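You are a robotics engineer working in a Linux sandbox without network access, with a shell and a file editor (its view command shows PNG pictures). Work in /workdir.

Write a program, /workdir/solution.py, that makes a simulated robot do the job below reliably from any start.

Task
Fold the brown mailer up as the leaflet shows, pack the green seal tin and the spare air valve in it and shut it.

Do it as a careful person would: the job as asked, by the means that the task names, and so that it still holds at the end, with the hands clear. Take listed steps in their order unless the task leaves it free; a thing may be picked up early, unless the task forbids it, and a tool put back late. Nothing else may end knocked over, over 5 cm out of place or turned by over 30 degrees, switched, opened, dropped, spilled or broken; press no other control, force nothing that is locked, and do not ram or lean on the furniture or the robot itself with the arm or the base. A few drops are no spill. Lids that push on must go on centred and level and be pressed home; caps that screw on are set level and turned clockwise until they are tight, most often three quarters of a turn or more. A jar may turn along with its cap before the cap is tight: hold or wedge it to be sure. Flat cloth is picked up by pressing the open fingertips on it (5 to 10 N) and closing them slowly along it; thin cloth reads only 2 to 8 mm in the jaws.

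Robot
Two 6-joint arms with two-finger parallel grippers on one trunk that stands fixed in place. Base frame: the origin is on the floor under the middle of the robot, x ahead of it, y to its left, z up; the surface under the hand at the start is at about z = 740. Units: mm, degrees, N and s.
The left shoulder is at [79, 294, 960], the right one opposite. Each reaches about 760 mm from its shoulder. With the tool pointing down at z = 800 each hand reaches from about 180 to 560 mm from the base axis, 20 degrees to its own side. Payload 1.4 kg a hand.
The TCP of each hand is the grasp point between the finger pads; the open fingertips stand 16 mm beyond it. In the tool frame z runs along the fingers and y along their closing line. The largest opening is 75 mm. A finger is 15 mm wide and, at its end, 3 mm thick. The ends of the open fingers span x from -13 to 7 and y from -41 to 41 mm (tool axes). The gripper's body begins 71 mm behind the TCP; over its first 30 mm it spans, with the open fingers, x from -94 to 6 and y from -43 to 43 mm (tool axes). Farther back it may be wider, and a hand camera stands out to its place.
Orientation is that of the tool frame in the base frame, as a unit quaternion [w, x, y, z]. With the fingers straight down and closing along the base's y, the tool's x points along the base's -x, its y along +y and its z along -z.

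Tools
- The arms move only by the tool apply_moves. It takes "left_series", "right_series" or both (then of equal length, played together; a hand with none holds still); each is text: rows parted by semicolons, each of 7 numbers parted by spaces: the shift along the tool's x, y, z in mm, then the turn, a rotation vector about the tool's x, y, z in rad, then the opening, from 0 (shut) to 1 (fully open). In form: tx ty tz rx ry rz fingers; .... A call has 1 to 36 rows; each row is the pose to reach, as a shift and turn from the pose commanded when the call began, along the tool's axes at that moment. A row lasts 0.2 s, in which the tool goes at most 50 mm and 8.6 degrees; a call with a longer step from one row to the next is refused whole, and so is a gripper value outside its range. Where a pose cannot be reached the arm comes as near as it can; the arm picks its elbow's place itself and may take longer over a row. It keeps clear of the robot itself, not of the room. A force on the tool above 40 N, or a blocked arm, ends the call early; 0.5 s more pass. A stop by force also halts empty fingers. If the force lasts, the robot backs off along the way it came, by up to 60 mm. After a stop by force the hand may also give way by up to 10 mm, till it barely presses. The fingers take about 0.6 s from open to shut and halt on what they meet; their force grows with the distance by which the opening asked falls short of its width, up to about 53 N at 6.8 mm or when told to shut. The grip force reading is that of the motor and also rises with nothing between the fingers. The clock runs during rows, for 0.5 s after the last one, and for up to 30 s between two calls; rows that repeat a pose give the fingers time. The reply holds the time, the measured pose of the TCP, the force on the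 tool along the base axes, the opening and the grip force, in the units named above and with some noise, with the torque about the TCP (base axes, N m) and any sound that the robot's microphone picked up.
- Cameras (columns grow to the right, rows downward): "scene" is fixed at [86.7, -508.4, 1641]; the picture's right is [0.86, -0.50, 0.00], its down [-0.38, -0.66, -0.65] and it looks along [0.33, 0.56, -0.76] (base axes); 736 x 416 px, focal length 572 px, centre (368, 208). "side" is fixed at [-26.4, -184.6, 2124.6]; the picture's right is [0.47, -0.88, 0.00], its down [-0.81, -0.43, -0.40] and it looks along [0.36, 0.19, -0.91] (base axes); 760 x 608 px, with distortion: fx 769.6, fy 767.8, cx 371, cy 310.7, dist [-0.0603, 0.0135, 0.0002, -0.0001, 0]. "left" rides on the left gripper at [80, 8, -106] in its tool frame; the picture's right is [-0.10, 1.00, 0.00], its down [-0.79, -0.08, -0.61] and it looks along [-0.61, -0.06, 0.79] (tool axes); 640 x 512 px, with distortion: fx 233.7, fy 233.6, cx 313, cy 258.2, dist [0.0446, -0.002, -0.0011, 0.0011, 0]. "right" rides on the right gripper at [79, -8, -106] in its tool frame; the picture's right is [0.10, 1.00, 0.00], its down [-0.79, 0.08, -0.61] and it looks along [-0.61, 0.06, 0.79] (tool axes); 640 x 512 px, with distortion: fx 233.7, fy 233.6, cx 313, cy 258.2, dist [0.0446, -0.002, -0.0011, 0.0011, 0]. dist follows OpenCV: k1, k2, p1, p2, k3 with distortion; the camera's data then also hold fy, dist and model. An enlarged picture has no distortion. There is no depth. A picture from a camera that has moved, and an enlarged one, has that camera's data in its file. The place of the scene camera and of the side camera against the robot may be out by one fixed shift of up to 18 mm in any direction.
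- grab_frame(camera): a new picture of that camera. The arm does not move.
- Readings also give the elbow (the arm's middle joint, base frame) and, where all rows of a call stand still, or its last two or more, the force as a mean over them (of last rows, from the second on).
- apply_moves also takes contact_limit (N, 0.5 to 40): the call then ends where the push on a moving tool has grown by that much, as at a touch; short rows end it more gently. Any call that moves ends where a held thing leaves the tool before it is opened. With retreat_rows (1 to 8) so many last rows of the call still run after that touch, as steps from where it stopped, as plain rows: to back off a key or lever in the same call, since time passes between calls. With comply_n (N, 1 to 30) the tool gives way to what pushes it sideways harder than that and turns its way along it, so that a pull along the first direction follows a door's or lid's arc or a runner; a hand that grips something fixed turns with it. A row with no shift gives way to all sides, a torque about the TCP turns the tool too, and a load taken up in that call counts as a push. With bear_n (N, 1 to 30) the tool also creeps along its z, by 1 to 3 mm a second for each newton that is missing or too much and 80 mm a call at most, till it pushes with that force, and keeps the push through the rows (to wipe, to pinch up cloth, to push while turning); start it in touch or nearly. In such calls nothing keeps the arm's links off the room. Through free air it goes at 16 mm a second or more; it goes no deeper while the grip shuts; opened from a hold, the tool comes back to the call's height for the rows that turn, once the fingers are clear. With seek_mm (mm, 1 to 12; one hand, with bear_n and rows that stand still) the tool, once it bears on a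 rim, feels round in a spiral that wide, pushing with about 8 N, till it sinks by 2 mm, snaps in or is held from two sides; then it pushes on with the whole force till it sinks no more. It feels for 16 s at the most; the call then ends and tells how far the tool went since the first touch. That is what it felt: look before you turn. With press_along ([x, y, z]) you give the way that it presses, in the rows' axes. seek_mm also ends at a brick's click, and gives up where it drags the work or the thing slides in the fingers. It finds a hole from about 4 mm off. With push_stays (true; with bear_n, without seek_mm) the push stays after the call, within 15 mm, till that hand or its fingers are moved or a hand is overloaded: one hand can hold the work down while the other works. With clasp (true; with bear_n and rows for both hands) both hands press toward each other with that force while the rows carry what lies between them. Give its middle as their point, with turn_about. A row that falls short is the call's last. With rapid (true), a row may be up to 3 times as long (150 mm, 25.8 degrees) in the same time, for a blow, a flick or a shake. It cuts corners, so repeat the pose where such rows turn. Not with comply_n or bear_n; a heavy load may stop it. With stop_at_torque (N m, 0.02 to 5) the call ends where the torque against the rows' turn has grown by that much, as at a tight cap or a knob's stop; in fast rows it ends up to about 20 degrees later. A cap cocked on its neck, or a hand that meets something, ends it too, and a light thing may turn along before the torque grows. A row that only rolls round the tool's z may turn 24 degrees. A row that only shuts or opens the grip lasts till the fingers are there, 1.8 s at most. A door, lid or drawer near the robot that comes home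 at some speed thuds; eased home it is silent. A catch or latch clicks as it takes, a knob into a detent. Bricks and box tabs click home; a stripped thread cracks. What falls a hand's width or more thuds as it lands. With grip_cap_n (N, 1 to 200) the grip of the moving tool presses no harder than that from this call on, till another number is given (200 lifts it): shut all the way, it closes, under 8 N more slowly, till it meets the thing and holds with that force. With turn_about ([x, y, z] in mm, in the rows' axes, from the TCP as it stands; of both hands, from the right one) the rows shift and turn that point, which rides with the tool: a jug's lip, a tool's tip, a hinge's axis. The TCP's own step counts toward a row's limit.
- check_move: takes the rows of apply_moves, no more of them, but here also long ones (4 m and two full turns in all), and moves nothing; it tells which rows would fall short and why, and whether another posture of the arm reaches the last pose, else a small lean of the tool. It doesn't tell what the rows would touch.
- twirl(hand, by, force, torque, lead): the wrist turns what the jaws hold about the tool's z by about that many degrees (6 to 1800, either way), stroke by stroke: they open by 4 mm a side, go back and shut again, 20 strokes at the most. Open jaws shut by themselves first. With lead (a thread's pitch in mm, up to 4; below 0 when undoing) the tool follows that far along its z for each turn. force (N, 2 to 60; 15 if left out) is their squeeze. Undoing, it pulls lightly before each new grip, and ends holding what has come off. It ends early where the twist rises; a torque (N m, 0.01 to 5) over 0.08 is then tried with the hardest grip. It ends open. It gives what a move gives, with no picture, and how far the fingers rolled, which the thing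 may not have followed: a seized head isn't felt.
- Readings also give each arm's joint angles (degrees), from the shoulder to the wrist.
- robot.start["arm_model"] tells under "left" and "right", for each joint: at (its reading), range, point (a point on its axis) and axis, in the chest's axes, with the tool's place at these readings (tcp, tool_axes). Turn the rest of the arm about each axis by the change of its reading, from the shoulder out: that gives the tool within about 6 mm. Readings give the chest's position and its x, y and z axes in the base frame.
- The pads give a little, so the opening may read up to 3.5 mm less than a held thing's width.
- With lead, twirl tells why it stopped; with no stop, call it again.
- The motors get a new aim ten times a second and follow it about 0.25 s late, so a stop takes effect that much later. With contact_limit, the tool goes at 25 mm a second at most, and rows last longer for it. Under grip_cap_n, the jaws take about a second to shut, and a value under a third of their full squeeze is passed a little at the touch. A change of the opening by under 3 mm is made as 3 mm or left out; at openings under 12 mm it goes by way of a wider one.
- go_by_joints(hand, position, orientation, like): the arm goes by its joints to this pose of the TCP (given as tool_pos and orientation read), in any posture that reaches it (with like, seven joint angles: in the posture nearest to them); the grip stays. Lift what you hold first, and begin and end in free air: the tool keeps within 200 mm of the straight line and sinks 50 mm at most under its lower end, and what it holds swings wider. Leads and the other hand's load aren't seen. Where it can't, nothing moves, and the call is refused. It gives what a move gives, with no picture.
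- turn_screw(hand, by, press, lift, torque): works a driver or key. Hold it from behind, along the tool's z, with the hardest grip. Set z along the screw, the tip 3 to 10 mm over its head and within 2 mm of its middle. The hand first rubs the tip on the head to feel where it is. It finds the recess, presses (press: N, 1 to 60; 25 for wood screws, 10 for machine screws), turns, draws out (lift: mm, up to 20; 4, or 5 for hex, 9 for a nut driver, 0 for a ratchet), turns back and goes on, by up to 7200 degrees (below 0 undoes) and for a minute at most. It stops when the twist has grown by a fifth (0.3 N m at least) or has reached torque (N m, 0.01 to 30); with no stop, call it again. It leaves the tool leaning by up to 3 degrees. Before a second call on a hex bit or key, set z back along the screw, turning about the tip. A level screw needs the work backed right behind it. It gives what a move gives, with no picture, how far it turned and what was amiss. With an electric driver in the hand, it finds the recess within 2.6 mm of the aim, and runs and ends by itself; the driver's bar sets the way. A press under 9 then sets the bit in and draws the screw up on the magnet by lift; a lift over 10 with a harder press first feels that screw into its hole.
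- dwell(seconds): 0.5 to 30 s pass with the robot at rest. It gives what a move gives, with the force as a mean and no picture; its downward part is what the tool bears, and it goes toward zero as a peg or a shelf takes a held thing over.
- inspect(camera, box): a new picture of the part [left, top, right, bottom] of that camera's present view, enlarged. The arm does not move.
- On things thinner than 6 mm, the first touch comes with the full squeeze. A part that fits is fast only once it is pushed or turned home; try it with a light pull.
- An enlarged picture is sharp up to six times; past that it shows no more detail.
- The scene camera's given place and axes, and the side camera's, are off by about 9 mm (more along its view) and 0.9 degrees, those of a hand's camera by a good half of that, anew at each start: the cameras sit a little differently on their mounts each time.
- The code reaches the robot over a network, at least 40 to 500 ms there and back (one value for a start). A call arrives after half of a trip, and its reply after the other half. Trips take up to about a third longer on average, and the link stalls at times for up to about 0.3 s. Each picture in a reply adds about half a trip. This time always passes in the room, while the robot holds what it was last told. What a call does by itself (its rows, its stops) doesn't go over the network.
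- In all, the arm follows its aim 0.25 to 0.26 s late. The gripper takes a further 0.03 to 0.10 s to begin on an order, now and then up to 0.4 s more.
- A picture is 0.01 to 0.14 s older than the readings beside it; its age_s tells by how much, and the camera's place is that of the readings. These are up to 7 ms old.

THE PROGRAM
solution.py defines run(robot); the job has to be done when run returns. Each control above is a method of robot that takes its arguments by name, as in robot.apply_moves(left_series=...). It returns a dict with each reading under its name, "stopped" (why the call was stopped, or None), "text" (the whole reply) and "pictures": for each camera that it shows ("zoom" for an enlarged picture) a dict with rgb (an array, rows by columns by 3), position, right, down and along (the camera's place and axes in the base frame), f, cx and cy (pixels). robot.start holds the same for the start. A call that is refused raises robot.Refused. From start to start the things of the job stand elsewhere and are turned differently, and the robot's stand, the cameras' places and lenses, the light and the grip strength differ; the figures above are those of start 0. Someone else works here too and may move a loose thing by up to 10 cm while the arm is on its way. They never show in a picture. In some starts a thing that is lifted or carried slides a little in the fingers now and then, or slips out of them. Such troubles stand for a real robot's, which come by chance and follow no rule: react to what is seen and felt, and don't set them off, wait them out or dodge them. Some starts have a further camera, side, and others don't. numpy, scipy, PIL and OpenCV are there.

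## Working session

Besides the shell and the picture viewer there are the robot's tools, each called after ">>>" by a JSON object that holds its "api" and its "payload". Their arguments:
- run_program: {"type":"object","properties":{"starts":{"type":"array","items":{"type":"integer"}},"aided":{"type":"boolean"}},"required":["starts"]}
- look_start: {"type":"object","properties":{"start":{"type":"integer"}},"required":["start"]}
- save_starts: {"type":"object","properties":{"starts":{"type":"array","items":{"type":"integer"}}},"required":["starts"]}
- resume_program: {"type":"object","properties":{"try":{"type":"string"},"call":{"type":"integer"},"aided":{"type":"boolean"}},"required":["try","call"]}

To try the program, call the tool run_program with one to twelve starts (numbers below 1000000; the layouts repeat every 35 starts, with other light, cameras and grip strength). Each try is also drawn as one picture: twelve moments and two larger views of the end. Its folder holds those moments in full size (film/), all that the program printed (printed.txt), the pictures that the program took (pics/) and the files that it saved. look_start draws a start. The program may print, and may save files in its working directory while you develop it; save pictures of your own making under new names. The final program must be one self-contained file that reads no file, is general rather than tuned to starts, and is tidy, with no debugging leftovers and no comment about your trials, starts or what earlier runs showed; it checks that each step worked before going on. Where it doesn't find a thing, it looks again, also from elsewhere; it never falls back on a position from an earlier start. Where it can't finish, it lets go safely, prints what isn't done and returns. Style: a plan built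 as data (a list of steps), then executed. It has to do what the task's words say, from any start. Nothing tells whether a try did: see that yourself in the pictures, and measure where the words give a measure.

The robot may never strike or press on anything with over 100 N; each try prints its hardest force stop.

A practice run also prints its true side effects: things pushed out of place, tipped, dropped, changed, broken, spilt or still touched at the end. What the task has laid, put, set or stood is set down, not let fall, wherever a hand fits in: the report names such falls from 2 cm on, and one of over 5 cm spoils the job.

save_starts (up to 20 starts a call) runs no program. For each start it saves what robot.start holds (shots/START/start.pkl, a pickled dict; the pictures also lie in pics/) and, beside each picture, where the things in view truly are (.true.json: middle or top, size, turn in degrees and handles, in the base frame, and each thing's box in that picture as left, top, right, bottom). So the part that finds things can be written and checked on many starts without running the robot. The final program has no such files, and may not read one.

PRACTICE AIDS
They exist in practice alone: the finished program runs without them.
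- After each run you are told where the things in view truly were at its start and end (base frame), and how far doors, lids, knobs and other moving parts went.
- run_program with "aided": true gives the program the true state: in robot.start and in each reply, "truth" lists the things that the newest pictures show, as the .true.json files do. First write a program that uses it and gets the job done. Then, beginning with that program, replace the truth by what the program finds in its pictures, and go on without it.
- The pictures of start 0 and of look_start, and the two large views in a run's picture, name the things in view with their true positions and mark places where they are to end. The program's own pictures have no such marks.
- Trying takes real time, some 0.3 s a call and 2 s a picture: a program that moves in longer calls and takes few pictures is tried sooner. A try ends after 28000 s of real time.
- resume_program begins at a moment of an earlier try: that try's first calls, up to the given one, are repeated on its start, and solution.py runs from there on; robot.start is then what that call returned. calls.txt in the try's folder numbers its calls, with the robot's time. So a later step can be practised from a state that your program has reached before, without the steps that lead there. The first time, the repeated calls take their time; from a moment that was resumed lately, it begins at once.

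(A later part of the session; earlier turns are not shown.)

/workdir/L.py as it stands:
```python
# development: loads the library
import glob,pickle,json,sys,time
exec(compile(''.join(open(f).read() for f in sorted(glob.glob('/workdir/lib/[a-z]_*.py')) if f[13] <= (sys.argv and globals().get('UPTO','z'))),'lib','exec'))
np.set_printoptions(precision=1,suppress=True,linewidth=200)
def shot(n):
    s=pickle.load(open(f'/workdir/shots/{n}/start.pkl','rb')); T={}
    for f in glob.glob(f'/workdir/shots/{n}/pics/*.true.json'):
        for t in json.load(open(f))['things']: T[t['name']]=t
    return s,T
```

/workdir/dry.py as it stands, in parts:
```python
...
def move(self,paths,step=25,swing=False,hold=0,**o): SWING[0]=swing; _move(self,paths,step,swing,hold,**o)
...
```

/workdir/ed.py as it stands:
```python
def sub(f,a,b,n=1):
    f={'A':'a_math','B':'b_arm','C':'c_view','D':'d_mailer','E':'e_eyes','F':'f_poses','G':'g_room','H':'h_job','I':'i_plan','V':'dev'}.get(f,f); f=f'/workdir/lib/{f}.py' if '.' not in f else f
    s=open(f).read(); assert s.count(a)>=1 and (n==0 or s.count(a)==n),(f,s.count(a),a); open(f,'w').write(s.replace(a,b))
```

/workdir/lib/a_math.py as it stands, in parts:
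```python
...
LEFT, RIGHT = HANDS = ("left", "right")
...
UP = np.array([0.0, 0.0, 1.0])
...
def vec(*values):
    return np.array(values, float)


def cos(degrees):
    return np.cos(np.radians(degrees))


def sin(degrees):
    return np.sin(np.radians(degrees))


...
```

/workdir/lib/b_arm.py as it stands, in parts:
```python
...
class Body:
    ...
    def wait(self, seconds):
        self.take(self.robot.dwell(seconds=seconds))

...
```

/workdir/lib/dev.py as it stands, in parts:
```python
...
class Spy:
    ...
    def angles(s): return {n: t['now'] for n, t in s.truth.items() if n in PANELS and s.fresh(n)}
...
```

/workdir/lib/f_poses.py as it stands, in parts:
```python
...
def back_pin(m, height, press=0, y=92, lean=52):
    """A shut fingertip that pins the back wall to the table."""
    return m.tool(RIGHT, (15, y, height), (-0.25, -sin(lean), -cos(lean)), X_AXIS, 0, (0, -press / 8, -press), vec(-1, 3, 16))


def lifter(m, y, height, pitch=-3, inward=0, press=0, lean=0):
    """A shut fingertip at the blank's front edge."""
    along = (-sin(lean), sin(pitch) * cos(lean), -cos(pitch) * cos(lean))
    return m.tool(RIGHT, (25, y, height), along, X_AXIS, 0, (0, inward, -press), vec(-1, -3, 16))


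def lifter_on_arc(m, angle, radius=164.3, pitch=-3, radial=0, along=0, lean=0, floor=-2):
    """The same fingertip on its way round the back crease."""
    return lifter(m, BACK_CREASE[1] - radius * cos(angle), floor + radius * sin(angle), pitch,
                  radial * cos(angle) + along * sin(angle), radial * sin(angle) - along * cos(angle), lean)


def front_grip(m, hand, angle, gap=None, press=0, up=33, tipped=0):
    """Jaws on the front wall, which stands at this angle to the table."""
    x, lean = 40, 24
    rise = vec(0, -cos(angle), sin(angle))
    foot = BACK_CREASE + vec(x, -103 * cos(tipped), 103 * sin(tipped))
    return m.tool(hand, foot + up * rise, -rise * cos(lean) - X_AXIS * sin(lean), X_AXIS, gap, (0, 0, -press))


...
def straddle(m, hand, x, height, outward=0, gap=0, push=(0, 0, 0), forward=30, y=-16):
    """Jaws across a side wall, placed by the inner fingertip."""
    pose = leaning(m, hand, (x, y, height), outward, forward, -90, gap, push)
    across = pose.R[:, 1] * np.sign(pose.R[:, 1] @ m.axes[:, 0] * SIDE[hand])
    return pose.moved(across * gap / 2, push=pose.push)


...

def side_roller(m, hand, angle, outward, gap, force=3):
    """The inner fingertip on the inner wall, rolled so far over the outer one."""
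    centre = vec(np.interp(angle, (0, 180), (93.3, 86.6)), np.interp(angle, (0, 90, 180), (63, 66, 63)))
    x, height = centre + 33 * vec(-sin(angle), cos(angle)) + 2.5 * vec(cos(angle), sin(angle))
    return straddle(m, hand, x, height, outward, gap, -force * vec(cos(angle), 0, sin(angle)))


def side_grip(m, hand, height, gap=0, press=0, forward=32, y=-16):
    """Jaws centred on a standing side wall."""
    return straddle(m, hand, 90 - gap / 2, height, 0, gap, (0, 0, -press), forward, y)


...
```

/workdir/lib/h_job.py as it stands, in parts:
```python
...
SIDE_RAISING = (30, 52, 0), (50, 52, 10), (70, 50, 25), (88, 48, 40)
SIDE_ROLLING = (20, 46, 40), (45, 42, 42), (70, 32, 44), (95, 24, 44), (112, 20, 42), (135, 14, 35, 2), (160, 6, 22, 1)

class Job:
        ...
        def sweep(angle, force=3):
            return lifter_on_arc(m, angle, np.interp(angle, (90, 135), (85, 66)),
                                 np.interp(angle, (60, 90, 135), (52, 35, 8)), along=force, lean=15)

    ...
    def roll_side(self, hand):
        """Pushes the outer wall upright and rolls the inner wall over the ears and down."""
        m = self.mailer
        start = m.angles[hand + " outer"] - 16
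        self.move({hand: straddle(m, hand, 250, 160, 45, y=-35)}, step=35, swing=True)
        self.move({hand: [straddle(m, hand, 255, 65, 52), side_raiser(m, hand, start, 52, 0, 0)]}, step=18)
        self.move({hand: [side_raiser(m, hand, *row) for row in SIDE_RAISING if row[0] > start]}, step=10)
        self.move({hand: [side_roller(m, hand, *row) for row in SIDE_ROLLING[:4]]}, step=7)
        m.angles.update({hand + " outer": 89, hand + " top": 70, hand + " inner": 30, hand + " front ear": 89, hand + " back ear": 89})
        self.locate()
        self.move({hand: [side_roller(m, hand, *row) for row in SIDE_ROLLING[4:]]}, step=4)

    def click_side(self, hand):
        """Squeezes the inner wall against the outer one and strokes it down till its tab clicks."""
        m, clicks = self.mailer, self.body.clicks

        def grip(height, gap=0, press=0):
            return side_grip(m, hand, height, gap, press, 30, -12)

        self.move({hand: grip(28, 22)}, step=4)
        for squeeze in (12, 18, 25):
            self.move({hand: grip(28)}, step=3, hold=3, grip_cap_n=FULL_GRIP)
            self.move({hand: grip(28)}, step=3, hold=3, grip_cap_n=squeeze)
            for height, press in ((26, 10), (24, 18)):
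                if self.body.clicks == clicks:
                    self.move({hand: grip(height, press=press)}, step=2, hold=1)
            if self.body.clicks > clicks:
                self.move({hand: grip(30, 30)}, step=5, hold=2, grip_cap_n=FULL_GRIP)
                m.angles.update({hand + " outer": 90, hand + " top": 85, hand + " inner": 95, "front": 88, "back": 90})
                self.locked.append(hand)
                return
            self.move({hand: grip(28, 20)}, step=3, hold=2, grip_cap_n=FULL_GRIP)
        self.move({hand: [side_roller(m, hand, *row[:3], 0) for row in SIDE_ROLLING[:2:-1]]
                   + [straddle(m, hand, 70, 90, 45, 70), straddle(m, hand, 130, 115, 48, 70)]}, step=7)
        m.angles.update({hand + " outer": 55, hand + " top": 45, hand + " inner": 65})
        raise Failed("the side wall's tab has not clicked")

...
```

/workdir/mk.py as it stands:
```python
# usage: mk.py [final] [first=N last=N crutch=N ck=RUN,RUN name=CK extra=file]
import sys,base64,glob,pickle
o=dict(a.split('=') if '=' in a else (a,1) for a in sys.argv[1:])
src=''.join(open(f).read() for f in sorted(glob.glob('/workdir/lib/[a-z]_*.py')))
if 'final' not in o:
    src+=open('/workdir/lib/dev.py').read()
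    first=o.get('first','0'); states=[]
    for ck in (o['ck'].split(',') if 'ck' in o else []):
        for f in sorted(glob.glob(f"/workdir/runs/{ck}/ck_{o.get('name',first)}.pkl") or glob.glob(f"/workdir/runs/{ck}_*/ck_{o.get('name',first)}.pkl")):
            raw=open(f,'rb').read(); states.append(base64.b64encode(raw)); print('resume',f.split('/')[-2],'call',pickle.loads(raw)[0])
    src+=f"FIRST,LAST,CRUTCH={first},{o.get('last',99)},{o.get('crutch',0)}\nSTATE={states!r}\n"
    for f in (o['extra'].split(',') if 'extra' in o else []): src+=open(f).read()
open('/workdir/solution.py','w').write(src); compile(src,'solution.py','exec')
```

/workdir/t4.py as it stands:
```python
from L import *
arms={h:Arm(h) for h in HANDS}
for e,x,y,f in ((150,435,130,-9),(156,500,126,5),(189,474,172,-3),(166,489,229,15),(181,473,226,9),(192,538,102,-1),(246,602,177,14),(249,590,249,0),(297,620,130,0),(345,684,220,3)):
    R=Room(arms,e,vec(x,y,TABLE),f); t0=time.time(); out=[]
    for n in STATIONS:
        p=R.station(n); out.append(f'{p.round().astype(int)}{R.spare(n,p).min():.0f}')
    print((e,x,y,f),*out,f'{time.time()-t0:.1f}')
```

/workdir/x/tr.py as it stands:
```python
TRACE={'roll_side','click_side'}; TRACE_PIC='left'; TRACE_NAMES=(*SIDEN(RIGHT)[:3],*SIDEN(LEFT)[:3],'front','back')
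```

```bash
cd /workdir; cut -c1-200 runs/081*/log.txt | head -42; ls runs/081*/pics | grep png | tr '\n' ' '
```

```text
 185  333 == 6 fold the left ears in
 197  371  loc fold_ears:1466 [ 406 -138  -89] err [ 0.5 -1.3  0.2] front=92 back=66(-1) LFE=81(+14) LBE=78(-20)  mis 0.00 0.3s BAD
 197  371 == 7 crease the left side
 212  399  loc crease_side:1492 [ 416 -141  -91] err [-0.6 -1.7  0.8] front=91 back=66(-1) LFE=86  mis 0.01 0.3s 
 212  399 == 8 fold the right ears in
 215  403  loc carry:1078 [416  -9 -91] err [-2.1 -1.4  1. ] front=91 back=66 LFE=86  mis 0.01 0.2s 
 221  411  loc hold_front:1105 [415 -11 -91] err [-1.2 -0.7  0.9] LFE=81 LO=40 LBE=78  mis 0.04 0.3s 
 228  420  loc hold_front:1115 [420 -13 -90] err [-1.4  1.   0.4] front=89 back=66 LFE=83 LO=40 LBE=78  mis 0.01 0.2s 
 240  459  loc fold_ears:1466 [417 -14 -92] err [-1.5  0.4  0.7] front=89 RFE=76(+7) back=67(-1) RBE=76(+2) LFE=84 LO=39 LBE=78  mis 0.00 0.3s 
 240  459 == 9 crease the right side
 256  487  loc crease_side:1492 [421 -11 -91] err [-1.6 -0.7  1. ] front=88 RFE=83 back=67(-1) LFE=83 LO=39 LBE=78  mis 0.01 0.4s 
 256  487 == 10 stand the back wall upright
 264  510  loc erect_back:1507 [420 -12 -91] err [-1.8 -0.2  0.4] front=89 RFE=81 back=79(+1) RBE=76 LFE=82 LO=32 LBE=78  mis 0.00 0.3s 
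 264  510 == 11 roll the right side in and lock it
 266  514    roll_side:1514: l [-39 -53  33] F[-1  0  7] g2 r [249 -36 168] F[-3 -4  0] g0 RO=41 RT=1 RI=1 LO=32 LT=1 LI=1 front=89 back=79
 268  518    roll_side:1515: l [-39 -53  33] F[-1  1  7] g2 r [197 -20  26] F[0 0 3] g0 RO=29 RT=1 RI=1 LO=32 LT=1 LI=1 front=89 back=79
 270  522    roll_side:1516: l [-39 -53  33] F[0 1 7] g2 r [113 -19  85] F[ 1  5 -3] g40 RO=86 RT=4 RI=3 LO=32 LT=1 LI=1 front=89 back=76
 272  525    roll_side:1517: l [-39 -53  33] F[-1  0  8] g2 r [ 76 -20  60] F[ 3 -5  3] g43 RO=90 RT=52 RI=42 LO=32 LT=1 LI=1 front=89 back=76
 274  525  loc roll_side:1519 [420 -11 -91] err [-3.1 -0.9  0.2] front=89 RFE=90 RO=90 RT=52(+12) back=76 RBE=91 RI=42(-13) LFE=82 LO=32 LBE=78  mis 0.00 0.3s 
 276  530    roll_side:1520: l [-39 -52  33] F[0 0 7] g2 r [ 85 -17  38] F[ 2 -2  4] g22 RO=89 RT=58 RI=101 LO=32 LT=1 LI=1 front=89 back=76
 278  532    click_side:1529: l [-39 -52  33] F[0 1 7] g2 r [ 86 -13  34] F[ 3 -5  4] g21 RO=89 RT=56 RI=104 LO=32 LT=1 LI=1 front=89 back=76
 280  534    click_side:1531: l [-39 -52  33] F[0 1 7] g2 r [ 90 -13  34] F[ 4 -6  4] g8 RO=90 RT=58 RI=122 LO=32 LT=1 LI=1 front=89 back=76
 282  536    click_side:1532: l [-39 -52  33] F[0 1 6] g2 r [ 90 -13  34] F[ 5 -5  4] g8 RO=90 RT=58 RI=122 LO=32 LT=1 LI=1 front=89 back=77
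 284  538    click_side:1535: l [-39 -51  33] F[-1  1  5] g2 r [ 92 -14  29] F[ 3 -8 26] g8 RO=90 RT=58 RI=121 LO=32 LT=1 LI=1 front=89 back=77
 285  541    STOP click_side:1535 stopped in row 3 (right hand): the force on the tool passed its limit at 40 N (the readings are from after the
 285  541 PRINT roll the right side in and lock it: stopped in row 3 (right hand): the force on the tool passed its limit at 40 N (the readings are from after the stop); the commanded pose is now the 
 289  548 PRINT NOT DONE 11 roll the right side in and lock it
219_right.png 232_left.png 233_right.png 248_left.png 249_right.png 252_left.png 253_right.png 258_left.png 259_right.png 265_left.png 266_right.png 279_left.png 280_right.png 296_left.png 297_right.png 305_left.png 306_right.png 308_left.png 310_left.png 312_left.png 314_left.png 315_left.png 316_right.png 318_left.png 320_left.png 323_left.png 325_left.png 327_left.png 
```

```bash
cd /workdir; cat > /tmp/e.py <<'E'
from ed import sub
s=open('lib/f_poses.py').read()
a=s.index('def side_roller'); b=s.index('def side_grip')
s=s[:a]+'''def side_roller(m, hand, angle, outward, gap, radius, force=3, press=0):
    """The inner fingertip on the inner wall, rolled so far over the outer one."""
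    centre = vec(np.interp(angle, (0, 180), (93.3, 86.6)), np.interp(angle, (0, 90, 180), (63, 66, 63)))
    x, height = centre + radius * vec(-sin(angle), cos(angle)) + 2.5 * vec(cos(angle), sin(angle))
    return straddle(m, hand, x, height, outward, gap, -force * vec(cos(angle), 0, sin(angle)) - press * UP)


'''+s[b:]
open('lib/f_poses.py','w').write(s)
sub('H',"SIDE_ROLLING = (20, 46, 40), (45, 42, 42), (70, 32, 44), (95, 24, 44), (112, 20, 42), (135, 14, 35, 2), (160, 6, 22, 1)",
"""SIDE_ROLLING = (20, 46, 40, 33), (45, 42, 42, 33), (70, 40, 44, 31), (95, 42, 48, 28)
SIDE_SETTING = (118, 46, 46, 24), (136, 46, 40, 23, 0, 5), (136, 46, 40, 23, 0, 16), (138, 36, 37, 24, 0, 12), (146, 22, 31, 26, 1, 6), (160, 8, 22, 30, 1, 2)""")
sub('H',"SIDE_ROLLING[:4]]","SIDE_ROLLING]")
sub('H',"        self.move({hand: [side_roller(m, hand, *row) for row in SIDE_ROLLING[4:]]}, step=4)","        for row in SIDE_SETTING:\n            self.move({hand: side_roller(m, hand, *row)}, step=4)")
sub('H',"[side_roller(m, hand, *row[:3], 0) for row in SIDE_ROLLING[:2:-1]]","[side_roller(m, hand, *row[:4], 0) for row in SIDE_SETTING[:3:-1] + SIDE_ROLLING[3:]]")
sub('H',"((26, 10), (24, 18))","((26, 8), (24, 14))")
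E
python3 /tmp/e.py;  python3 dry.py 11 12 17 2>&1 | grep -v "click_side\|hold_side\|release_f" | cut -c1-170; python3 mk.py first=11 last=13 crutch=1 ck=081_start17 extra=x/tr.py
```

```text
layout 17 edge 249.0 {'tin': (array([373., 213.]), -3.0), 'valve': (array([ 382., -257.]), 108.0)} (array([633., 244., 740.]), -6)
   11 roll_side:1517<lock_side:1552 rpanel 0 carriage-right inner
   11 roll_side:1518<lock_side:1552 rpanel -0 carriage-right inner
   time 377
resume 081_start17 call 264
```

>>> {"api": "resume_program", "payload": {"try": "081_start17", "call": 264, "aided": true}}

```text
start 17: the program ran to its end; ended at 587 s after 60 calls; force stops 0; side effects: none; picture: runs/082_start17/film.png
truly, at the start (base frame, mm): brown mailer middle [478.0, 32.0, 741.0], turned -171.0 degrees; green seal tin middle [373.0, 213.0, 748.0], turned -3.0 degrees; brown mailer inside top [479.0, 28.0, 743.0], turned -171.0 degrees; spare air valve middle [382.0, -257.0, 749.0], turned 108.0 degrees; brown mailer right front ear middle [355.0, 95.0, 741.0], turned to -0.0 degrees (shut 90.0, open 0.0); brown mailer right lid wing middle [400.0, -144.0, 741.0], turned to 0.0 degrees (shut 90.0, open 0.0); brown mailer right back ear middle [379.0, -64.0, 741.0], turned to 0.0 degrees (shut 90.0, open 0.0); brown mailer front wall middle [466.0, 113.0, 741.0], turned to 0.0 degrees (shut 90.0, open 0.0); brown mailer right inner wall middle [290.0, 3.0, 741.0], turned to -0.0 degrees (shut 90.0, open 0.0); brown mailer right wall top middle [322.0, 8.0, 741.0], turned to -0.0 degrees (shut 90.0, open 0.0); brown mailer right outer wall middle [356.0, 13.0, 741.0], turned to -0.0 degrees (shut 90.0, open 0.0); brown mailer lid middle [503.0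, -128.0, 741.0], turned to -0.0 degrees (shut 90.0, open 0.0); brown mailer back wall middle [491.0, -49.0, 741.0], turned to -0.0 degrees (shut 90.0, open 0.0); brown mailer tuck flap middle [515.0, -204.0, 741.0], turned to -0.0 degrees (shut 90.0, open 0.0); brown mailer left front ear middle [577.0, 129.0, 741.0], turned to -0.0 degrees (shut 90.0, open 0.0); brown mailer left outer wall middle [601.0, 51.0, 741.0], turned to -0.0 degrees (shut 90.0, open 0.0)
truly, at the end (base frame, mm): brown mailer middle [418.0, -12.0, 741.0], turned -91.0 degrees; green seal tin middle [393.0, 300.0, 748.0], turned -5.0 degrees; brown mailer inside top [422.0, -12.0, 743.0], turned -91.0 degrees; spare air valve middle [378.0, -429.0, 749.0], turned 178.0 degrees; brown mailer left front ear middle [386.0, 82.0, 774.0], turned to 81.2 degrees (shut 90.0, open 0.0); brown mailer front wall middle [362.0, -11.0, 771.0], turned to 81.4 degrees (shut 90.0, open 0.0); brown mailer left outer wall middle [420.0, 108.0, 758.0], turned to 31.6 degrees (shut 90.0, open 0.0); brown mailer left wall top middle [421.0, 136.0, 775.0], turned to 1.2 degrees (shut 90.0, open 0.0); brown mailer left back ear middle [456.0, 82.0, 775.0], turned to 78.5 degrees (shut 90.0, open 0.0); brown mailer left lid wing middle [494.0, 91.0, 850.0], turned to 0.1 degrees (shut 90.0, open 0.0); brown mailer left inner wall middle [422.0, 164.0, 794.0], turned to 1.3 degrees (shut 90.0, open 0.0); brown mailer right wall top middle [415.0, -143.0, 793.0], turned to 39.4 degrees (shut 90.0, open 0.0); brown mailer lid middle [491.0, -13.0, 850.0], turned to 1.0 degrees (shut 90.0, open 0.0); brown mailer right inner wall middle [415.0, -115.0, 805.0], turned to 72.4 degrees (shut 90.0, open 0.0); brown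 mailer back wall middle [475.0, -13.0, 771.0], turned to 77.9 degrees (shut 90.0, open 0.0); brown mailer right lid wing middle [489.0, -118.0, 850.0], turned to 0.1 degrees (shut 90.0, open 0.0)
truly, parts that move: brown mailer right front ear turns from 90 (shut) to 0 (open) degrees: -0 at the start, -1.2 to 132.2 on the way, 79.6 at the end; brown mailer right lid wing turns from 90 (shut) to 0 (open) degrees: 0 at the start, 0 to 0.1 on the way, 0.1 at the end; brown mailer right back ear turns from 90 (shut) to 0 (open) degrees: 0 at the start, 0 to 134.4 on the way, 77 at the end; brown mailer front wall turns from 90 (shut) to 0 (open) degrees: 0 at the start, 0 to 92.2 on the way, 81.4 at the end; brown mailer right inner wall turns from 90 (shut) to 0 (open) degrees: -0 at the start, -0.1 to 122 on the way, 72.4 at the end; brown mailer right wall top turns from 90 (shut) to 0 (open) degrees: -0 at the start, -0.1 to 72.8 on the way, 39.4 at the end; brown mailer right outer wall turns from 90 (shut) to 0 (open) degrees: -0 at the start, -0 to 90.5 on the way, 51.5 at the end; brown mailer lid turns from 90 (shut) to 0 (open) degrees: -0 at the start, -1 to 9.6 on the way, 1 at the end
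roll the right side in and lock it: the side wall's tab has not clicked
NOT DONE 11 roll the right side in and lock it
```

```bash
cd /workdir; cut -c1-200 runs/082*/log.txt | head -42
```

```text
 264  511 == 11 roll the right side in and lock it
 266  514    roll_side:1515: l [-39 -53  33] F[0 1 6] g2 r [249 -37 167] F[-3 -4 -1] g0 RI=1 LO=32 LT=1 LI=1 front=89 back=79
 268  518    roll_side:1516: l [-39 -53  33] F[0 0 7] g2 r [197 -19  26] F[ 0 -2  3] g0 RO=29 RT=1 RI=1 LO=32 LT=1 LI=1 front=89 back=79
 270  522    roll_side:1517: l [-39 -53  33] F[0 1 7] g2 r [113 -19  85] F[ 2  6 -2] g40 RO=86 RT=4 RI=3 LO=32 LT=1 LI=1 front=89 back=75
 272  526    roll_side:1518: l [-39 -53  33] F[-1  0  7] g2 r [ 78 -20  53] F[ 1 -4  4] g49 RO=90 RT=67 RI=19 LO=32 LT=1 LI=1 front=89 back=76
 274  526  loc roll_side:1520 [420 -11 -91] err [-3.3 -0.7  0.3] front=89 LFE=82 LO=32 LBE=78 back=76 RFE=90 RI=19(+10) RBE=96 RT=68 RO=90  mis 0.01 0.3s 
 276  529    roll_side:1522: l [-38 -51  33] F[0 2 8] g2 r [ 82 -18  43] F[0 2 4] g46 RO=90 RT=73 RI=34 LO=32 LT=1 LI=1 front=89 back=76
 278  531    roll_side:1522: l [-38 -51  33] F[0 0 7] g2 r [ 83 -18  39] F[ 1 -4  8] g40 RO=88 RT=70 RI=53 LO=32 LT=1 LI=1 front=89 back=76
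 280  533    roll_side:1522: l [-38 -51  33] F[0 1 7] g2 r [ 86 -20  32] F[-1  2 11] g41 RO=88 RT=69 RI=66 LO=32 LT=1 LI=1 front=89 back=76
 282  535    roll_side:1522: l [-38 -52  33] F[0 1 7] g2 r [ 89 -24  33] F[-2  5  0] g36 RO=88 RT=66 RI=80 LO=32 LT=1 LI=1 front=89 back=76
 284  537    roll_side:1522: l [-38 -52  33] F[0 1 7] g2 r [ 87 -24  37] F[-2  1 -2] g30 RO=88 RT=65 RI=80 LO=32 LT=1 LI=1 front=89 back=76
 286  539    roll_side:1522: l [-38 -52  33] F[0 0 8] g2 r [ 87 -24  35] F[ 2 -5  3] g21 RO=89 RT=61 RI=98 LO=32 LT=1 LI=1 front=89 back=76
 288  541    click_side:1531: l [-38 -52  33] F[1 1 7] g2 r [ 87 -20  32] F[ 3 -7  5] g21 RO=89 RT=60 RI=103 LO=32 LT=1 LI=1 front=89 back=76
 290  544    click_side:1533: l [-38 -52  33] F[-1  2  7] g2 r [ 91 -19  32] F[-1 -1  4] g8 RO=90 RT=60 RI=120 LO=32 LT=1 LI=1 front=89 back=77
 292  546    click_side:1534: l [-38 -52  33] F[0 1 6] g2 r [ 91 -19  32] F[-2  1  6] g9 RO=90 RT=59 RI=121 LO=32 LT=1 LI=1 front=89 back=78
 294  548    click_side:1537: l [-38 -52  33] F[-1  1  8] g2 r [ 92 -18  27] F[ 2 -5 18] g9 RO=90 RT=59 RI=120 LO=32 LT=1 LI=1 front=89 back=78
 296  550    click_side:1537: l [-38 -52  33] F[0 0 6] g2 r [ 93 -18  21] F[ 2 -4 18] g9 RO=90 RT=60 RI=120 LO=32 LT=1 LI=1 front=89 back=79
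 298  553    click_side:1543: l [-38 -52  33] F[0 0 7] g2 r [ 88 -13  35] F[-1  0 -4] g20 RO=90 RT=54 RI=111 LO=32 LT=1 LI=1 front=89 back=79
 300  555    click_side:1533: l [-38 -52  33] F[-1 -1  8] g2 r [ 90 -13  35] F[0 0 0] g8 RO=90 RT=57 RI=122 LO=32 LT=1 LI=1 front=89 back=79
 302  557    click_side:1534: l [-38 -52  33] F[0 0 8] g2 r [ 90 -13  34] F[-4  5  0] g8 RO=90 RT=59 RI=121 LO=32 LT=1 LI=1 front=89 back=79
 304  559    click_side:1537: l [-38 -52  33] F[0 1 6] g2 r [ 92 -14  31] F[ 4 -8 24] g9 RO=90 RT=60 RI=120 LO=32 LT=1 LI=1 front=89 back=79
 306  561    click_side:1537: l [-38 -52  33] F[-1  1  6] g2 r [ 95 -17  25] F[ 0 -8 30] g9 RO=90 RT=61 RI=119 LO=32 LT=1 LI=1 front=89 back=79
 308  563    click_side:1543: l [-38 -52  33] F[0 0 8] g2 r [ 88 -13  35] F[-4  4 -5] g20 RO=89 RT=54 RI=109 LO=32 LT=1 LI=1 front=89 back=79
 310  566    click_side:1533: l [-38 -53  33] F[-1  1  7] g2 r [ 91 -13  35] F[-2  2  0] g8 RO=90 RT=58 RI=121 LO=32 LT=1 LI=1 front=89 back=79
 312  568    click_side:1534: l [-38 -53  33] F[1 0 7] g2 r [ 91 -13  35] F[-3  3  0] g8 RO=90 RT=58 RI=121 LO=32 LT=1 LI=1 front=89 back=80
 314  570    click_side:1537: l [-38 -52  33] F[0 0 8] g2 r [ 92 -15  31] F[ 2 -5 24] g8 RO=90 RT=60 RI=120 LO=32 LT=1 LI=1 front=89 back=80
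 316  572    click_side:1537: l [-38 -52  33] F[1 1 6] g2 r [ 94 -18  26] F[ 3 -7 32] g8 RO=90 RT=61 RI=119 LO=32 LT=1 LI=1 front=89 back=80
 318  574    click_side:1543: l [-38 -53  33] F[0 1 8] g2 r [ 87 -13  34] F[0 0 0] g20 RO=89 RT=55 RI=108 LO=32 LT=1 LI=1 front=89 back=80
 320  580    click_side:1544: l [-38 -53  33] F[0 1 7] g2 r [152 -14  97] F[-1 -1 -2] g70 RO=52 RT=39 RI=72 LO=32 LT=1 LI=1 front=89 back=78
 320  580 PRINT roll the right side in and lock it: the side wall's tab has not clicked
 324  587 PRINT NOT DONE 11 roll the right side in and lock it
```

```bash
cd /workdir; cat > /tmp/e.py <<'E'
from ed import sub
sub('H','''        body.wait(10)
        self.move({LEFT: [sweep(angle, 0) for angle in np.linspace(130, 70, 4)] + [lifter(m, -100, 120, 20)]}, step=20)
        self.move({LEFT: lifter(m, -180, 150, 10), RIGHT: [back_pin(m, 25), back_pin(m, 130, y=150, lean=25)]}, step=25)
        m.angles["back"] = 82
''','''        self.move({RIGHT: [back_pin(m, 10), back_pin(m, 20, y=230), back_pin(m, 110, y=260, lean=35)]}, step=15)
        self.move({LEFT: [sweep(angle) for angle in (145, 155, 165)]}, step=8)
        body.wait(10)
        self.move({LEFT: [sweep(angle, 0) for angle in np.linspace(150, 90, 4)] + [lifter(m, -60, 120, 20)]}, step=20)
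        self.move({LEFT: lifter(m, -180, 150, 10)}, step=25)
        m.angles["back"] = 98
''')
sub('H',"np.interp(angle, (60, 90, 135), (52, 35, 8))","np.interp(angle, (60, 90, 135, 165), (52, 35, 8, 0))")
sub('G',"back_pin(m, 130, y=150, lean=25), front_grip(m, RIGHT, 82, up=100, tipped=82),","back_pin(m, 20, y=230), front_grip(m, RIGHT, 100, up=100, tipped=100),")
sub('H',"""SIDE_SETTING = (118, 46, 46, 24), (136, 46, 40, 23, 0, 5), (136, 46, 40, 23, 0, 16), (138, 36, 37, 24, 0, 12), (146, 22, 31, 26, 1, 6), (160, 8, 22, 30, 1, 2)""",
"""SIDE_SETTING = (115, 34, 45, 28), (135, 22, 36, 29, 2), (160, 8, 22, 31, 1)""")
sub('H',"SIDE_SETTING[:3:-1]","SIDE_SETTING[::-1]")
E
python3 /tmp/e.py;  python3 dry.py 4 6 17 8 2 2>&1 | cut -c1-170; python3 t4.py | cut -c1-60
```

```text
layout 17 edge 249.0 {'tin': (array([373., 213.]), -3.0), 'valve': (array([ 382., -257.]), 108.0)} (array([633., 244., 740.]), -6)
   4 raise_back:1364 rtable 10 carriage
   4 raise_back:1365 rtable 10 carriage
   4 pry_front_edge:1396<raise_back:1369 ltipz -5 
   4 raise_back:1380 hands 22 finger-finger row 8/9
   4 raise_back:1381 hands 20 finger-finger row 1/20
   4 raise_back:1382 lJ -6 J3 row 3/6
   5 raise_front:1432 rlid -1 motor-flap row 2/9; rpanel -1 body-lid
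   5 raise_front:1434 rlid -1 carriage-lid row 2/9
   time 205
layout 8 edge 150.0 {'tin': (array([231., 227.]), -59.0), 'valve': (array([ 278., -334.]), -161.0)} (array([435., 130., 740.]), -9)
   4 raise_back:1364 rtable 10 carriage
   4 raise_back:1365 rtable 10 carriage
   4 pry_front_edge:1396<raise_back:1369 ltipz -5 
   4 raise_back:1380 hands 22 finger-finger row 8/9
   4 raise_back:1381 hands 20 finger-finger row 1/20
   4 raise_back:1382 lJ -6 J3 row 3/6
   4 raise_back:1384 lJ -6 J3 row 1/14
   5 raise_front:1430 hands 16 carriage-j5 row 10/13
   5 raise_front:1432 rlid -1 motor-flap row 2/9; rpanel -1 body-lid
   5 raise_front:1434 rlid -1 carriage-lid row 2/9; hands 19 carriage-j5 row 8/9
   5 carry:1076<raise_front:1438 hands 14 carriage-j5 row 0/21
   time 219
layout 2 edge 156.0 {'tin': (array([331., 299.]), -179.0), 'valve': (array([ 314., -303.]), 92.0)} (array([500., 126., 740.]), 5)
   4 raise_back:1364 rtable 10 carriage
   4 raise_back:1365 rtable 10 carriage
   4 pry_front_edge:1396<raise_back:1369 ltipz -5 
   4 raise_back:1380 hands 22 finger-finger row 8/9
   4 raise_back:1381 hands 20 finger-finger row 1/20
   4 raise_back:1382 lJ -6 J3 row 3/6
   5 raise_front:1432 rlid -1 motor-flap row 2/9; rpanel -1 body-lid
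   5 raise_front:1434 rlid -1 carriage-lid row 2/9
   time 208
(150, 435, 130, -9) [379 -63 186]40 [ 393 -261  -89]34 [368 
(156, 500, 126, 5) [410 -45 183]47 [ 410 -226  -89]39 [408  
(189, 474, 172, -3) [410 -45 183]47 [ 405 -203  -88]40 [398 
(166, 489, 229, 15) [410 -45 183]47 [ 415 -130  -89]44 [414 
(181, 473, 226, 9) [410 -45 183]47 [ 413 -147  -88]40 [412 -
(192, 538, 102, -1) [410 -45 183]47 [ 411 -230  -88]39 [415 
(246, 602, 177, 14) [410 -45 183]47 [ 415 -130  -89]46 [415 
(249, 590, 249, 0) [410 -45 183]47 [ 415 -130  -89]56 [415  
(297, 620, 130, 0) [410 -45 183]47 [ 415 -130  -89]46 [415  
(345, 684, 220, 3) [430 -35 183]40 [ 425 -130  -89]40 [425  
```

```bash
cd /workdir; cat > /tmp/e.py <<'E'
from ed import sub
sub('H',"np.interp(angle, (90, 135), (85, 66))","np.interp(angle, (90, 135, 165), (85, 66, 58))")
sub('H',"np.interp(angle, (60, 90, 135, 165), (52, 35, 8, 0))","np.interp(angle, (60, 90, 135), (52, 35, 20))")
sub('G',"lifter_on_arc(m, 133, 66, 8, lean=15)","lifter_on_arc(m, 165, 58, 20, lean=15)")
E
python3 /tmp/e.py;  python3 dry.py 4 5 17 8 2 2>&1 | cut -c1-170; python3 t4.py | cut -c1-60; python3 mk.py first=4 last=13 crutch=1 ck=075_start17,075_start2,075_start4 extra=x/tr.py
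```

```text
layout 17 edge 249.0 {'tin': (array([373., 213.]), -3.0), 'valve': (array([ 382., -257.]), 108.0)} (array([633., 244., 740.]), -6)
   4 raise_back:1364 rtable 10 carriage
   4 raise_back:1365 rtable 10 carriage
   4 pry_front_edge:1396<raise_back:1369 ltipz -5 
   4 raise_back:1380 hands 21 finger-finger row 8/9
   4 raise_back:1381 hands 19 finger-finger row 1/20
   time 179
layout 8 edge 150.0 {'tin': (array([231., 227.]), -59.0), 'valve': (array([ 278., -334.]), -161.0)} (array([435., 130., 740.]), -9)
   4 raise_back:1364 rtable 10 carriage
   4 raise_back:1365 rtable 10 carriage
   4 pry_front_edge:1396<raise_back:1369 ltipz -5 
   4 raise_back:1380 hands 21 finger-finger row 8/9
   4 raise_back:1381 hands 19 finger-finger row 1/20
   time 182
layout 2 edge 156.0 {'tin': (array([331., 299.]), -179.0), 'valve': (array([ 314., -303.]), 92.0)} (array([500., 126., 740.]), 5)
   4 raise_back:1364 rtable 10 carriage
   4 raise_back:1365 rtable 10 carriage
   4 pry_front_edge:1396<raise_back:1369 ltipz -5 
   4 raise_back:1380 hands 21 finger-finger row 8/9
   4 raise_back:1381 hands 19 finger-finger row 1/20
   time 181
(150, 435, 130, -9) [390 -79 188]42 [ 393 -261  -89]34 [368 
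(156, 500, 126, 5) [410 -45 183]58 [ 410 -226  -89]39 [408  
(189, 474, 172, -3) [410 -45 183]56 [ 405 -203  -88]40 [398 
(166, 489, 229, 15) [410 -45 183]67 [ 415 -130  -89]44 [414 
(181, 473, 226, 9) [410 -45 183]67 [ 413 -147  -88]40 [412 -
(192, 538, 102, -1) [410 -45 183]47 [ 411 -230  -88]39 [415 
(246, 602, 177, 14) [410 -45 183]67 [ 415 -130  -89]46 [415 
(249, 590, 249, 0) [410 -45 183]67 [ 415 -130  -89]56 [415  
(297, 620, 130, 0) [410 -45 183]67 [ 415 -130  -89]46 [415  
(345, 684, 220, 3) [430 -45 183]40 [ 425 -130  -89]40 [425  
resume 075_start17 call 104
resume 075_start2 call 117
resume 075_start4 call 123
```

>>> {"api": "resume_program", "payload": {"try": "075_start17", "call": 104, "aided": true}}

```text
start 17: the program ran to its end; ended at 744 s after 287 calls; force stops 1, the hardest at 40 N; side effects: none; picture: runs/083_start17/film.png
truly, at the start (base frame, mm): brown mailer middle [478.0, 32.0, 741.0], turned -171.0 degrees; green seal tin middle [373.0, 213.0, 748.0], turned -3.0 degrees; brown mailer inside top [479.0, 28.0, 743.0], turned -171.0 degrees; spare air valve middle [382.0, -257.0, 749.0], turned 108.0 degrees; brown mailer right front ear middle [355.0, 95.0, 741.0], turned to -0.0 degrees (shut 90.0, open 0.0); brown mailer right lid wing middle [400.0, -144.0, 741.0], turned to 0.0 degrees (shut 90.0, open 0.0); brown mailer right back ear middle [379.0, -64.0, 741.0], turned to 0.0 degrees (shut 90.0, open 0.0); brown mailer front wall middle [466.0, 113.0, 741.0], turned to 0.0 degrees (shut 90.0, open 0.0); brown mailer right inner wall middle [290.0, 3.0, 741.0], turned to -0.0 degrees (shut 90.0, open 0.0); brown mailer right wall top middle [322.0, 8.0, 741.0], turned to -0.0 degrees (shut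 90.0, open 0.0); brown mailer right outer wall middle [356.0, 13.0, 741.0], turned to -0.0 degrees (shut 90.0, open 0.0); brown mailer lid middle [503.0, -128.0, 741.0], turned to -0.0 degrees (shut 90.0, open 0.0); brown mailer back wall middle [491.0, -49.0, 741.0], turned to -0.0 degrees (shut 90.0, open 0.0); brown mailer tuck flap middle [515.0, -204.0, 741.0], turned to -0.0 degrees (shut 90.0, open 0.0); brown mailer left front ear middle [577.0, 129.0, 741.0], turned to -0.0 degrees (shut 90.0, open 0.0); brown mailer left outer wall middle [601.0, 51.0, 741.0], turned to -0.0 degrees (shut 90.0, open 0.0)
truly, at the end (base frame, mm): brown mailer middle [415.0, -6.0, 741.0], turned -91.0 degrees; green seal tin middle [393.0, 300.0, 748.0], turned -5.0 degrees; brown mailer inside top [419.0, -6.0, 743.0], turned -91.0 degrees; spare air valve middle [382.0, -539.0, 749.0], turned 153.0 degrees; brown mailer left front ear middle [384.0, 87.0, 774.0], turned to 83.7 degrees (shut 90.0, open 0.0); brown mailer front wall middle [359.0, -5.0, 771.0], turned to 81.0 degrees (shut 90.0, open 0.0); brown mailer left outer wall middle [418.0, 114.0, 757.0], turned to 30.6 degrees (shut 90.0, open 0.0); brown mailer left wall top middle [419.0, 143.0, 774.0], turned to 1.1 degrees (shut 90.0, open 0.0); brown mailer left back ear middle [462.0, 89.0, 777.0], turned to 75.0 degrees (shut 90.0, open 0.0); brown mailer left inner wall middle [420.0, 171.0, 792.0], turned to 1.2 degrees (shut 90.0, open 0.0); brown mailer left lid wing middle [517.0, 96.0, 842.0], turned to 1.0 degrees (shut 90.0, open 0.0); brown mailer back wall middle [480.0, -7.0, 769.0], turned to 64.1 degrees (shut 90.0, open 0.0); brown mailer lid middle [514.0, -8.0, 842.0], turned to 0.9 degrees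 (shut 90.0, open 0.0); brown mailer right front ear middle [379.0, -100.0, 774.0], turned to 78.0 degrees (shut 90.0, open 0.0); brown mailer tuck flap middle [547.0, -9.0, 911.0], turned to -0.9 degrees (shut 90.0, open 0.0); brown mailer right back ear middle [458.0, -104.0, 777.0], turned to 72.6 degrees (shut 90.0, open 0.0)
truly, parts that move: brown mailer right front ear turns from 90 (shut) to 0 (open) degrees: -0 at the start, -2.8 to 135.2 on the way, 78 at the end; brown mailer right lid wing turns from 90 (shut) to 0 (open) degrees: 0 at the start, 0 to 0.5 on the way, 0.5 at the end; brown mailer right back ear turns from 90 (shut) to 0 (open) degrees: 0 at the start, -0.1 to 127.7 on the way, 72.6 at the end; brown mailer front wall turns from 90 (shut) to 0 (open) degrees: 0 at the start, -1 to 136.8 on the way, 81 at the end; brown mailer right inner wall turns from 90 (shut) to 0 (open) degrees: -0 at the start, -0.8 to 6.8 on the way, 1.1 at the end; brown mailer right wall top turns from 90 (shut) to 0 (open) degrees: -0 at the start, -1 to 7.5 on the way, 1.1 at the end; brown mailer right outer wall turns from 90 (shut) to 0 (open) degrees: -0 at the start, -0.3 to 83.8 on the way, 29 at the end; brown mailer lid turns from 90 (shut) to 0 (open) degrees: -0 at the start, -1.2 to 10.3 on the way, 0.9 at the end
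raise the back wall: the blank's front edge does not come up
raise the back wall: stopped in row 4 (left hand): the force on the tool passed its limit at 40 N (the readings are from after the stop); the commanded pose is now the measured one
stand the back wall upright: the back wall does not stay up
stand the back wall upright: the back wall does not stay up
stand the back wall upright: the back wall does not stay up
NOT DONE 10 stand the back wall upright
```

```bash
cd /workdir; cut -c1-180 runs/083*/log.txt | head -70
```

```text
 104  175 == 4 raise the back wall
 107  177  loc raise_back:1362 [ 405  -46 -174] err [-2.2 -1.1  0.8] back=-0(-0)  mis 0.01 0.3s 
 112  186  loc raise_back:1367 [ 405  -46 -174] err [-3.9 -2.6  0.7] back=-0(-2)  mis 0.00 0.3s 
 119  199  loc raise_back:1367 [ 405  -46 -174] err [-3.5 -2.1  0.8] back=0(-2)  mis 0.00 0.3s 
 126  211  loc raise_back:1367 [ 405  -46 -174] err [-3.6 -2.1  0.7] back=0(-2)  mis 0.00 0.3s 
 133  224  loc raise_back:1367 [ 404  -45 -174] err [-2.8 -2.7  0.9] back=-0(-2)  mis 0.00 0.3s 
 140  236  loc raise_back:1367 [ 404  -45 -174] err [-2.4 -2.4  0.7] back=-0(-1)  mis 0.00 0.3s 
 147  249  loc raise_back:1367 [ 404  -45 -174] err [-2.7 -2.4  0.7] back=-0(-2)  mis 0.00 0.3s 
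 154  261  loc raise_back:1367 [ 404  -45 -174] err [-2.9 -2.2  0.7] back=0(-2)  mis 0.00 0.3s 
 161  274  loc raise_back:1367 [ 404  -45 -174] err [-2.6 -2.   0.7] back=0(-2)  mis 0.00 0.3s 
 168  286  loc raise_back:1367 [ 404  -44 -174] err [-2.8 -2.8  0.7] back=0(-2)  mis 0.00 0.3s 
 175  299  loc raise_back:1367 [ 404  -44 -174] err [-2.7 -2.7  0.7] back=0(-2)  mis 0.00 0.3s 
 182  312  loc raise_back:1367 [ 404  -44 -174] err [-2.8 -2.6  0.7] back=0(-2)  mis 0.00 0.3s 
 189  324  loc raise_back:1367 [ 404  -44 -174] err [-2.9 -2.6  0.7] back=0(-2)  mis 0.00 0.3s 
 194  336 PRINT raise the back wall: the blank's front edge does not come up
 201  346  loc raise_back:1362 [ 407  -88 -175] err [-1.2 -1.4  0.8] back=7(-0)  mis 0.00 0.3s 
 206  355  loc raise_back:1367 [ 407  -88 -175] err [-3.2 -3.5  0.9] back=7(-2)  mis 0.00 0.3s 
 211  364  loc scoop_front_edge:1410 [ 407  -88 -175] err [ 5.  -2.8 -3.8] back=16(+3)  mis 0.02 0.3s 
 212  366    STOP raise_back:1379 stopped in row 4 (left hand): the force on the tool passed its limit at 40 N (the readings are from after the 
 212  366 PRINT raise the back wall: stopped in row 4 (left hand): the force on the tool passed its limit at 40 N (the readings are from after the stop); the commanded pose is now 
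 219  376  loc raise_back:1362 [ 407 -118 -175] err [-0.7 -1.8  1. ] back=8(-0)  mis 0.00 0.3s 
 224  385  loc raise_back:1367 [ 407 -118 -175] err [-2.7 -3.6  1.2] back=8(-2)  mis 0.00 0.3s 
 229  394  loc scoop_front_edge:1410 [ 406 -120 -174] err [-4.5 -3.4  1.3] back=34(-1) front=6  mis 0.00 0.3s 
 232  405    LIMIT raise_back:1382 left joint 3 [-57.3  85.7  13.7  54.3   7.  -61.9]
 234  418    LIMIT raise_back:1384 left joint 3 [-57.2  81.9  17.9  53.9   7.  -61.8]
 239  426  loc raise_back:1388 [ 421 -261 -173] err [-20.1  90.5   7.2] back=64(+48)  mis 0.07 0.3s BAD
 239  426 == 5 raise the front wall
 242  429  loc raise_front:1419 [ 421 -261 -173] err [-16.2  25.4  12.4] back=64(+10)  mis 0.03 0.3s BAD
 255  458  loc raise_front:1436 [ 418 -219 -159] err [ 0.  -2.4  0.4] back=49(-0) front=92  mis 0.01 0.3s 
 259  465  loc carry:1079 [ 411 -130  -90] err [ 0.5 -1.1  0.3] back=50 front=92  mis 0.00 0.2s 
 259  465 == 6 fold the left ears in
 271  504  loc fold_ears:1469 [ 409 -129  -89] err [ 0.1 -1.7  0.7] back=57(-1) LBE=75(+13) front=92 LFE=84(+8)  mis 0.00 0.4s BAD
 271  504 == 7 crease the left side
 285  531  loc crease_side:1495 [ 420 -133  -91] err [-0.1  0.1  0.8] back=57(-0) front=91 LFE=86  mis 0.01 0.3s 
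 285  531 == 8 fold the right ears in
 288  535  loc carry:1079 [415  -9 -91] err [-1.7 -0.   0.8] back=57 front=91 LFE=86  mis 0.01 0.3s 
 294  543  loc hold_front:1106 [417 -13 -91] err [-2.5  0.   0.8] LBE=75 front=81(+31) LFE=84 LO=39(+35)  mis 0.04 0.4s BAD
 304  555  loc hold_front:1116 [420 -14 -91] err [-1.7  1.3  1.3] back=57 LBE=75 front=89 LFE=84 LO=39  mis 0.00 0.3s 
 316  594  loc fold_ears:1469 [417 -13 -91] err [-1.7  0.8  0.4] back=58(-1) RBE=73(-19) LBE=75 front=90 RFE=78(+3) LFE=84 LO=37  mis 0.01 0.4s BAD
 316  594 == 9 crease the right side
 332  623  loc crease_side:1495 [418  -7 -90] err [-0.8  0.1  1.2] back=58(-0) RBE=73 RO=41(+0) LBE=75 front=90 RFE=84 LFE=84 LO=37  mis 0.01 0.4s 
 332  623 == 10 stand the back wall upright
 332  623    LIMIT erect_back:1503 right joint 3 [-3.2 85.1 13.2 86.8 53.1 68.9]
 340  647  loc erect_back:1510 [417  -7 -90] err [-1.4 -0.1  0.4] back=67(+1) LBE=75 front=90 RFE=82 LFE=84 LO=30  mis 0.01 0.3s 
 340  647 PRINT stand the back wall upright: the back wall does not stay up
 347  657  loc hold_front:1106 [417  -7 -90] err [-1.8  0.2  0.4] RBE=73 RO=29 LBE=75 RFE=78 LFE=84 LO=30  mis 0.04 0.4s 
 357  669  loc hold_front:1116 [415  -6 -91] err [-1.4 -0.1  1. ] back=65 LBE=75 front=90 RFE=82 LFE=84 LO=31  mis 0.01 0.2s 
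 365  692  loc erect_back:1510 [415  -6 -91] err [-1.6 -0.3  1. ] back=67(+1) LBE=75 front=90 RFE=82 LFE=84 LO=30  mis 0.01 0.3s 
 365  692 PRINT stand the back wall upright: the back wall does not stay up
 372  703  loc hold_front:1106 [415  -6 -91] err [-1.7 -0.1  0.7] RBE=73 RO=30 LBE=75 RFE=78 LFE=84 LO=30  mis 0.04 0.4s 
 379  712  loc hold_front:1116 [416  -6 -91] err [-1.5  0.3  0.6] back=64 LBE=75 front=89 RFE=82 LFE=84 LO=31  mis 0.01 0.3s 
 387  736  loc erect_back:1510 [416  -6 -91] err [-1.3  0.4  0.6] back=67(+1) LBE=75 front=89 RFE=81 LFE=84 LO=30  mis 0.01 0.3s 
 387  736 PRINT stand the back wall upright: the back wall does not stay up
 391  744 PRINT NOT DONE 10 stand the back wall upright
```

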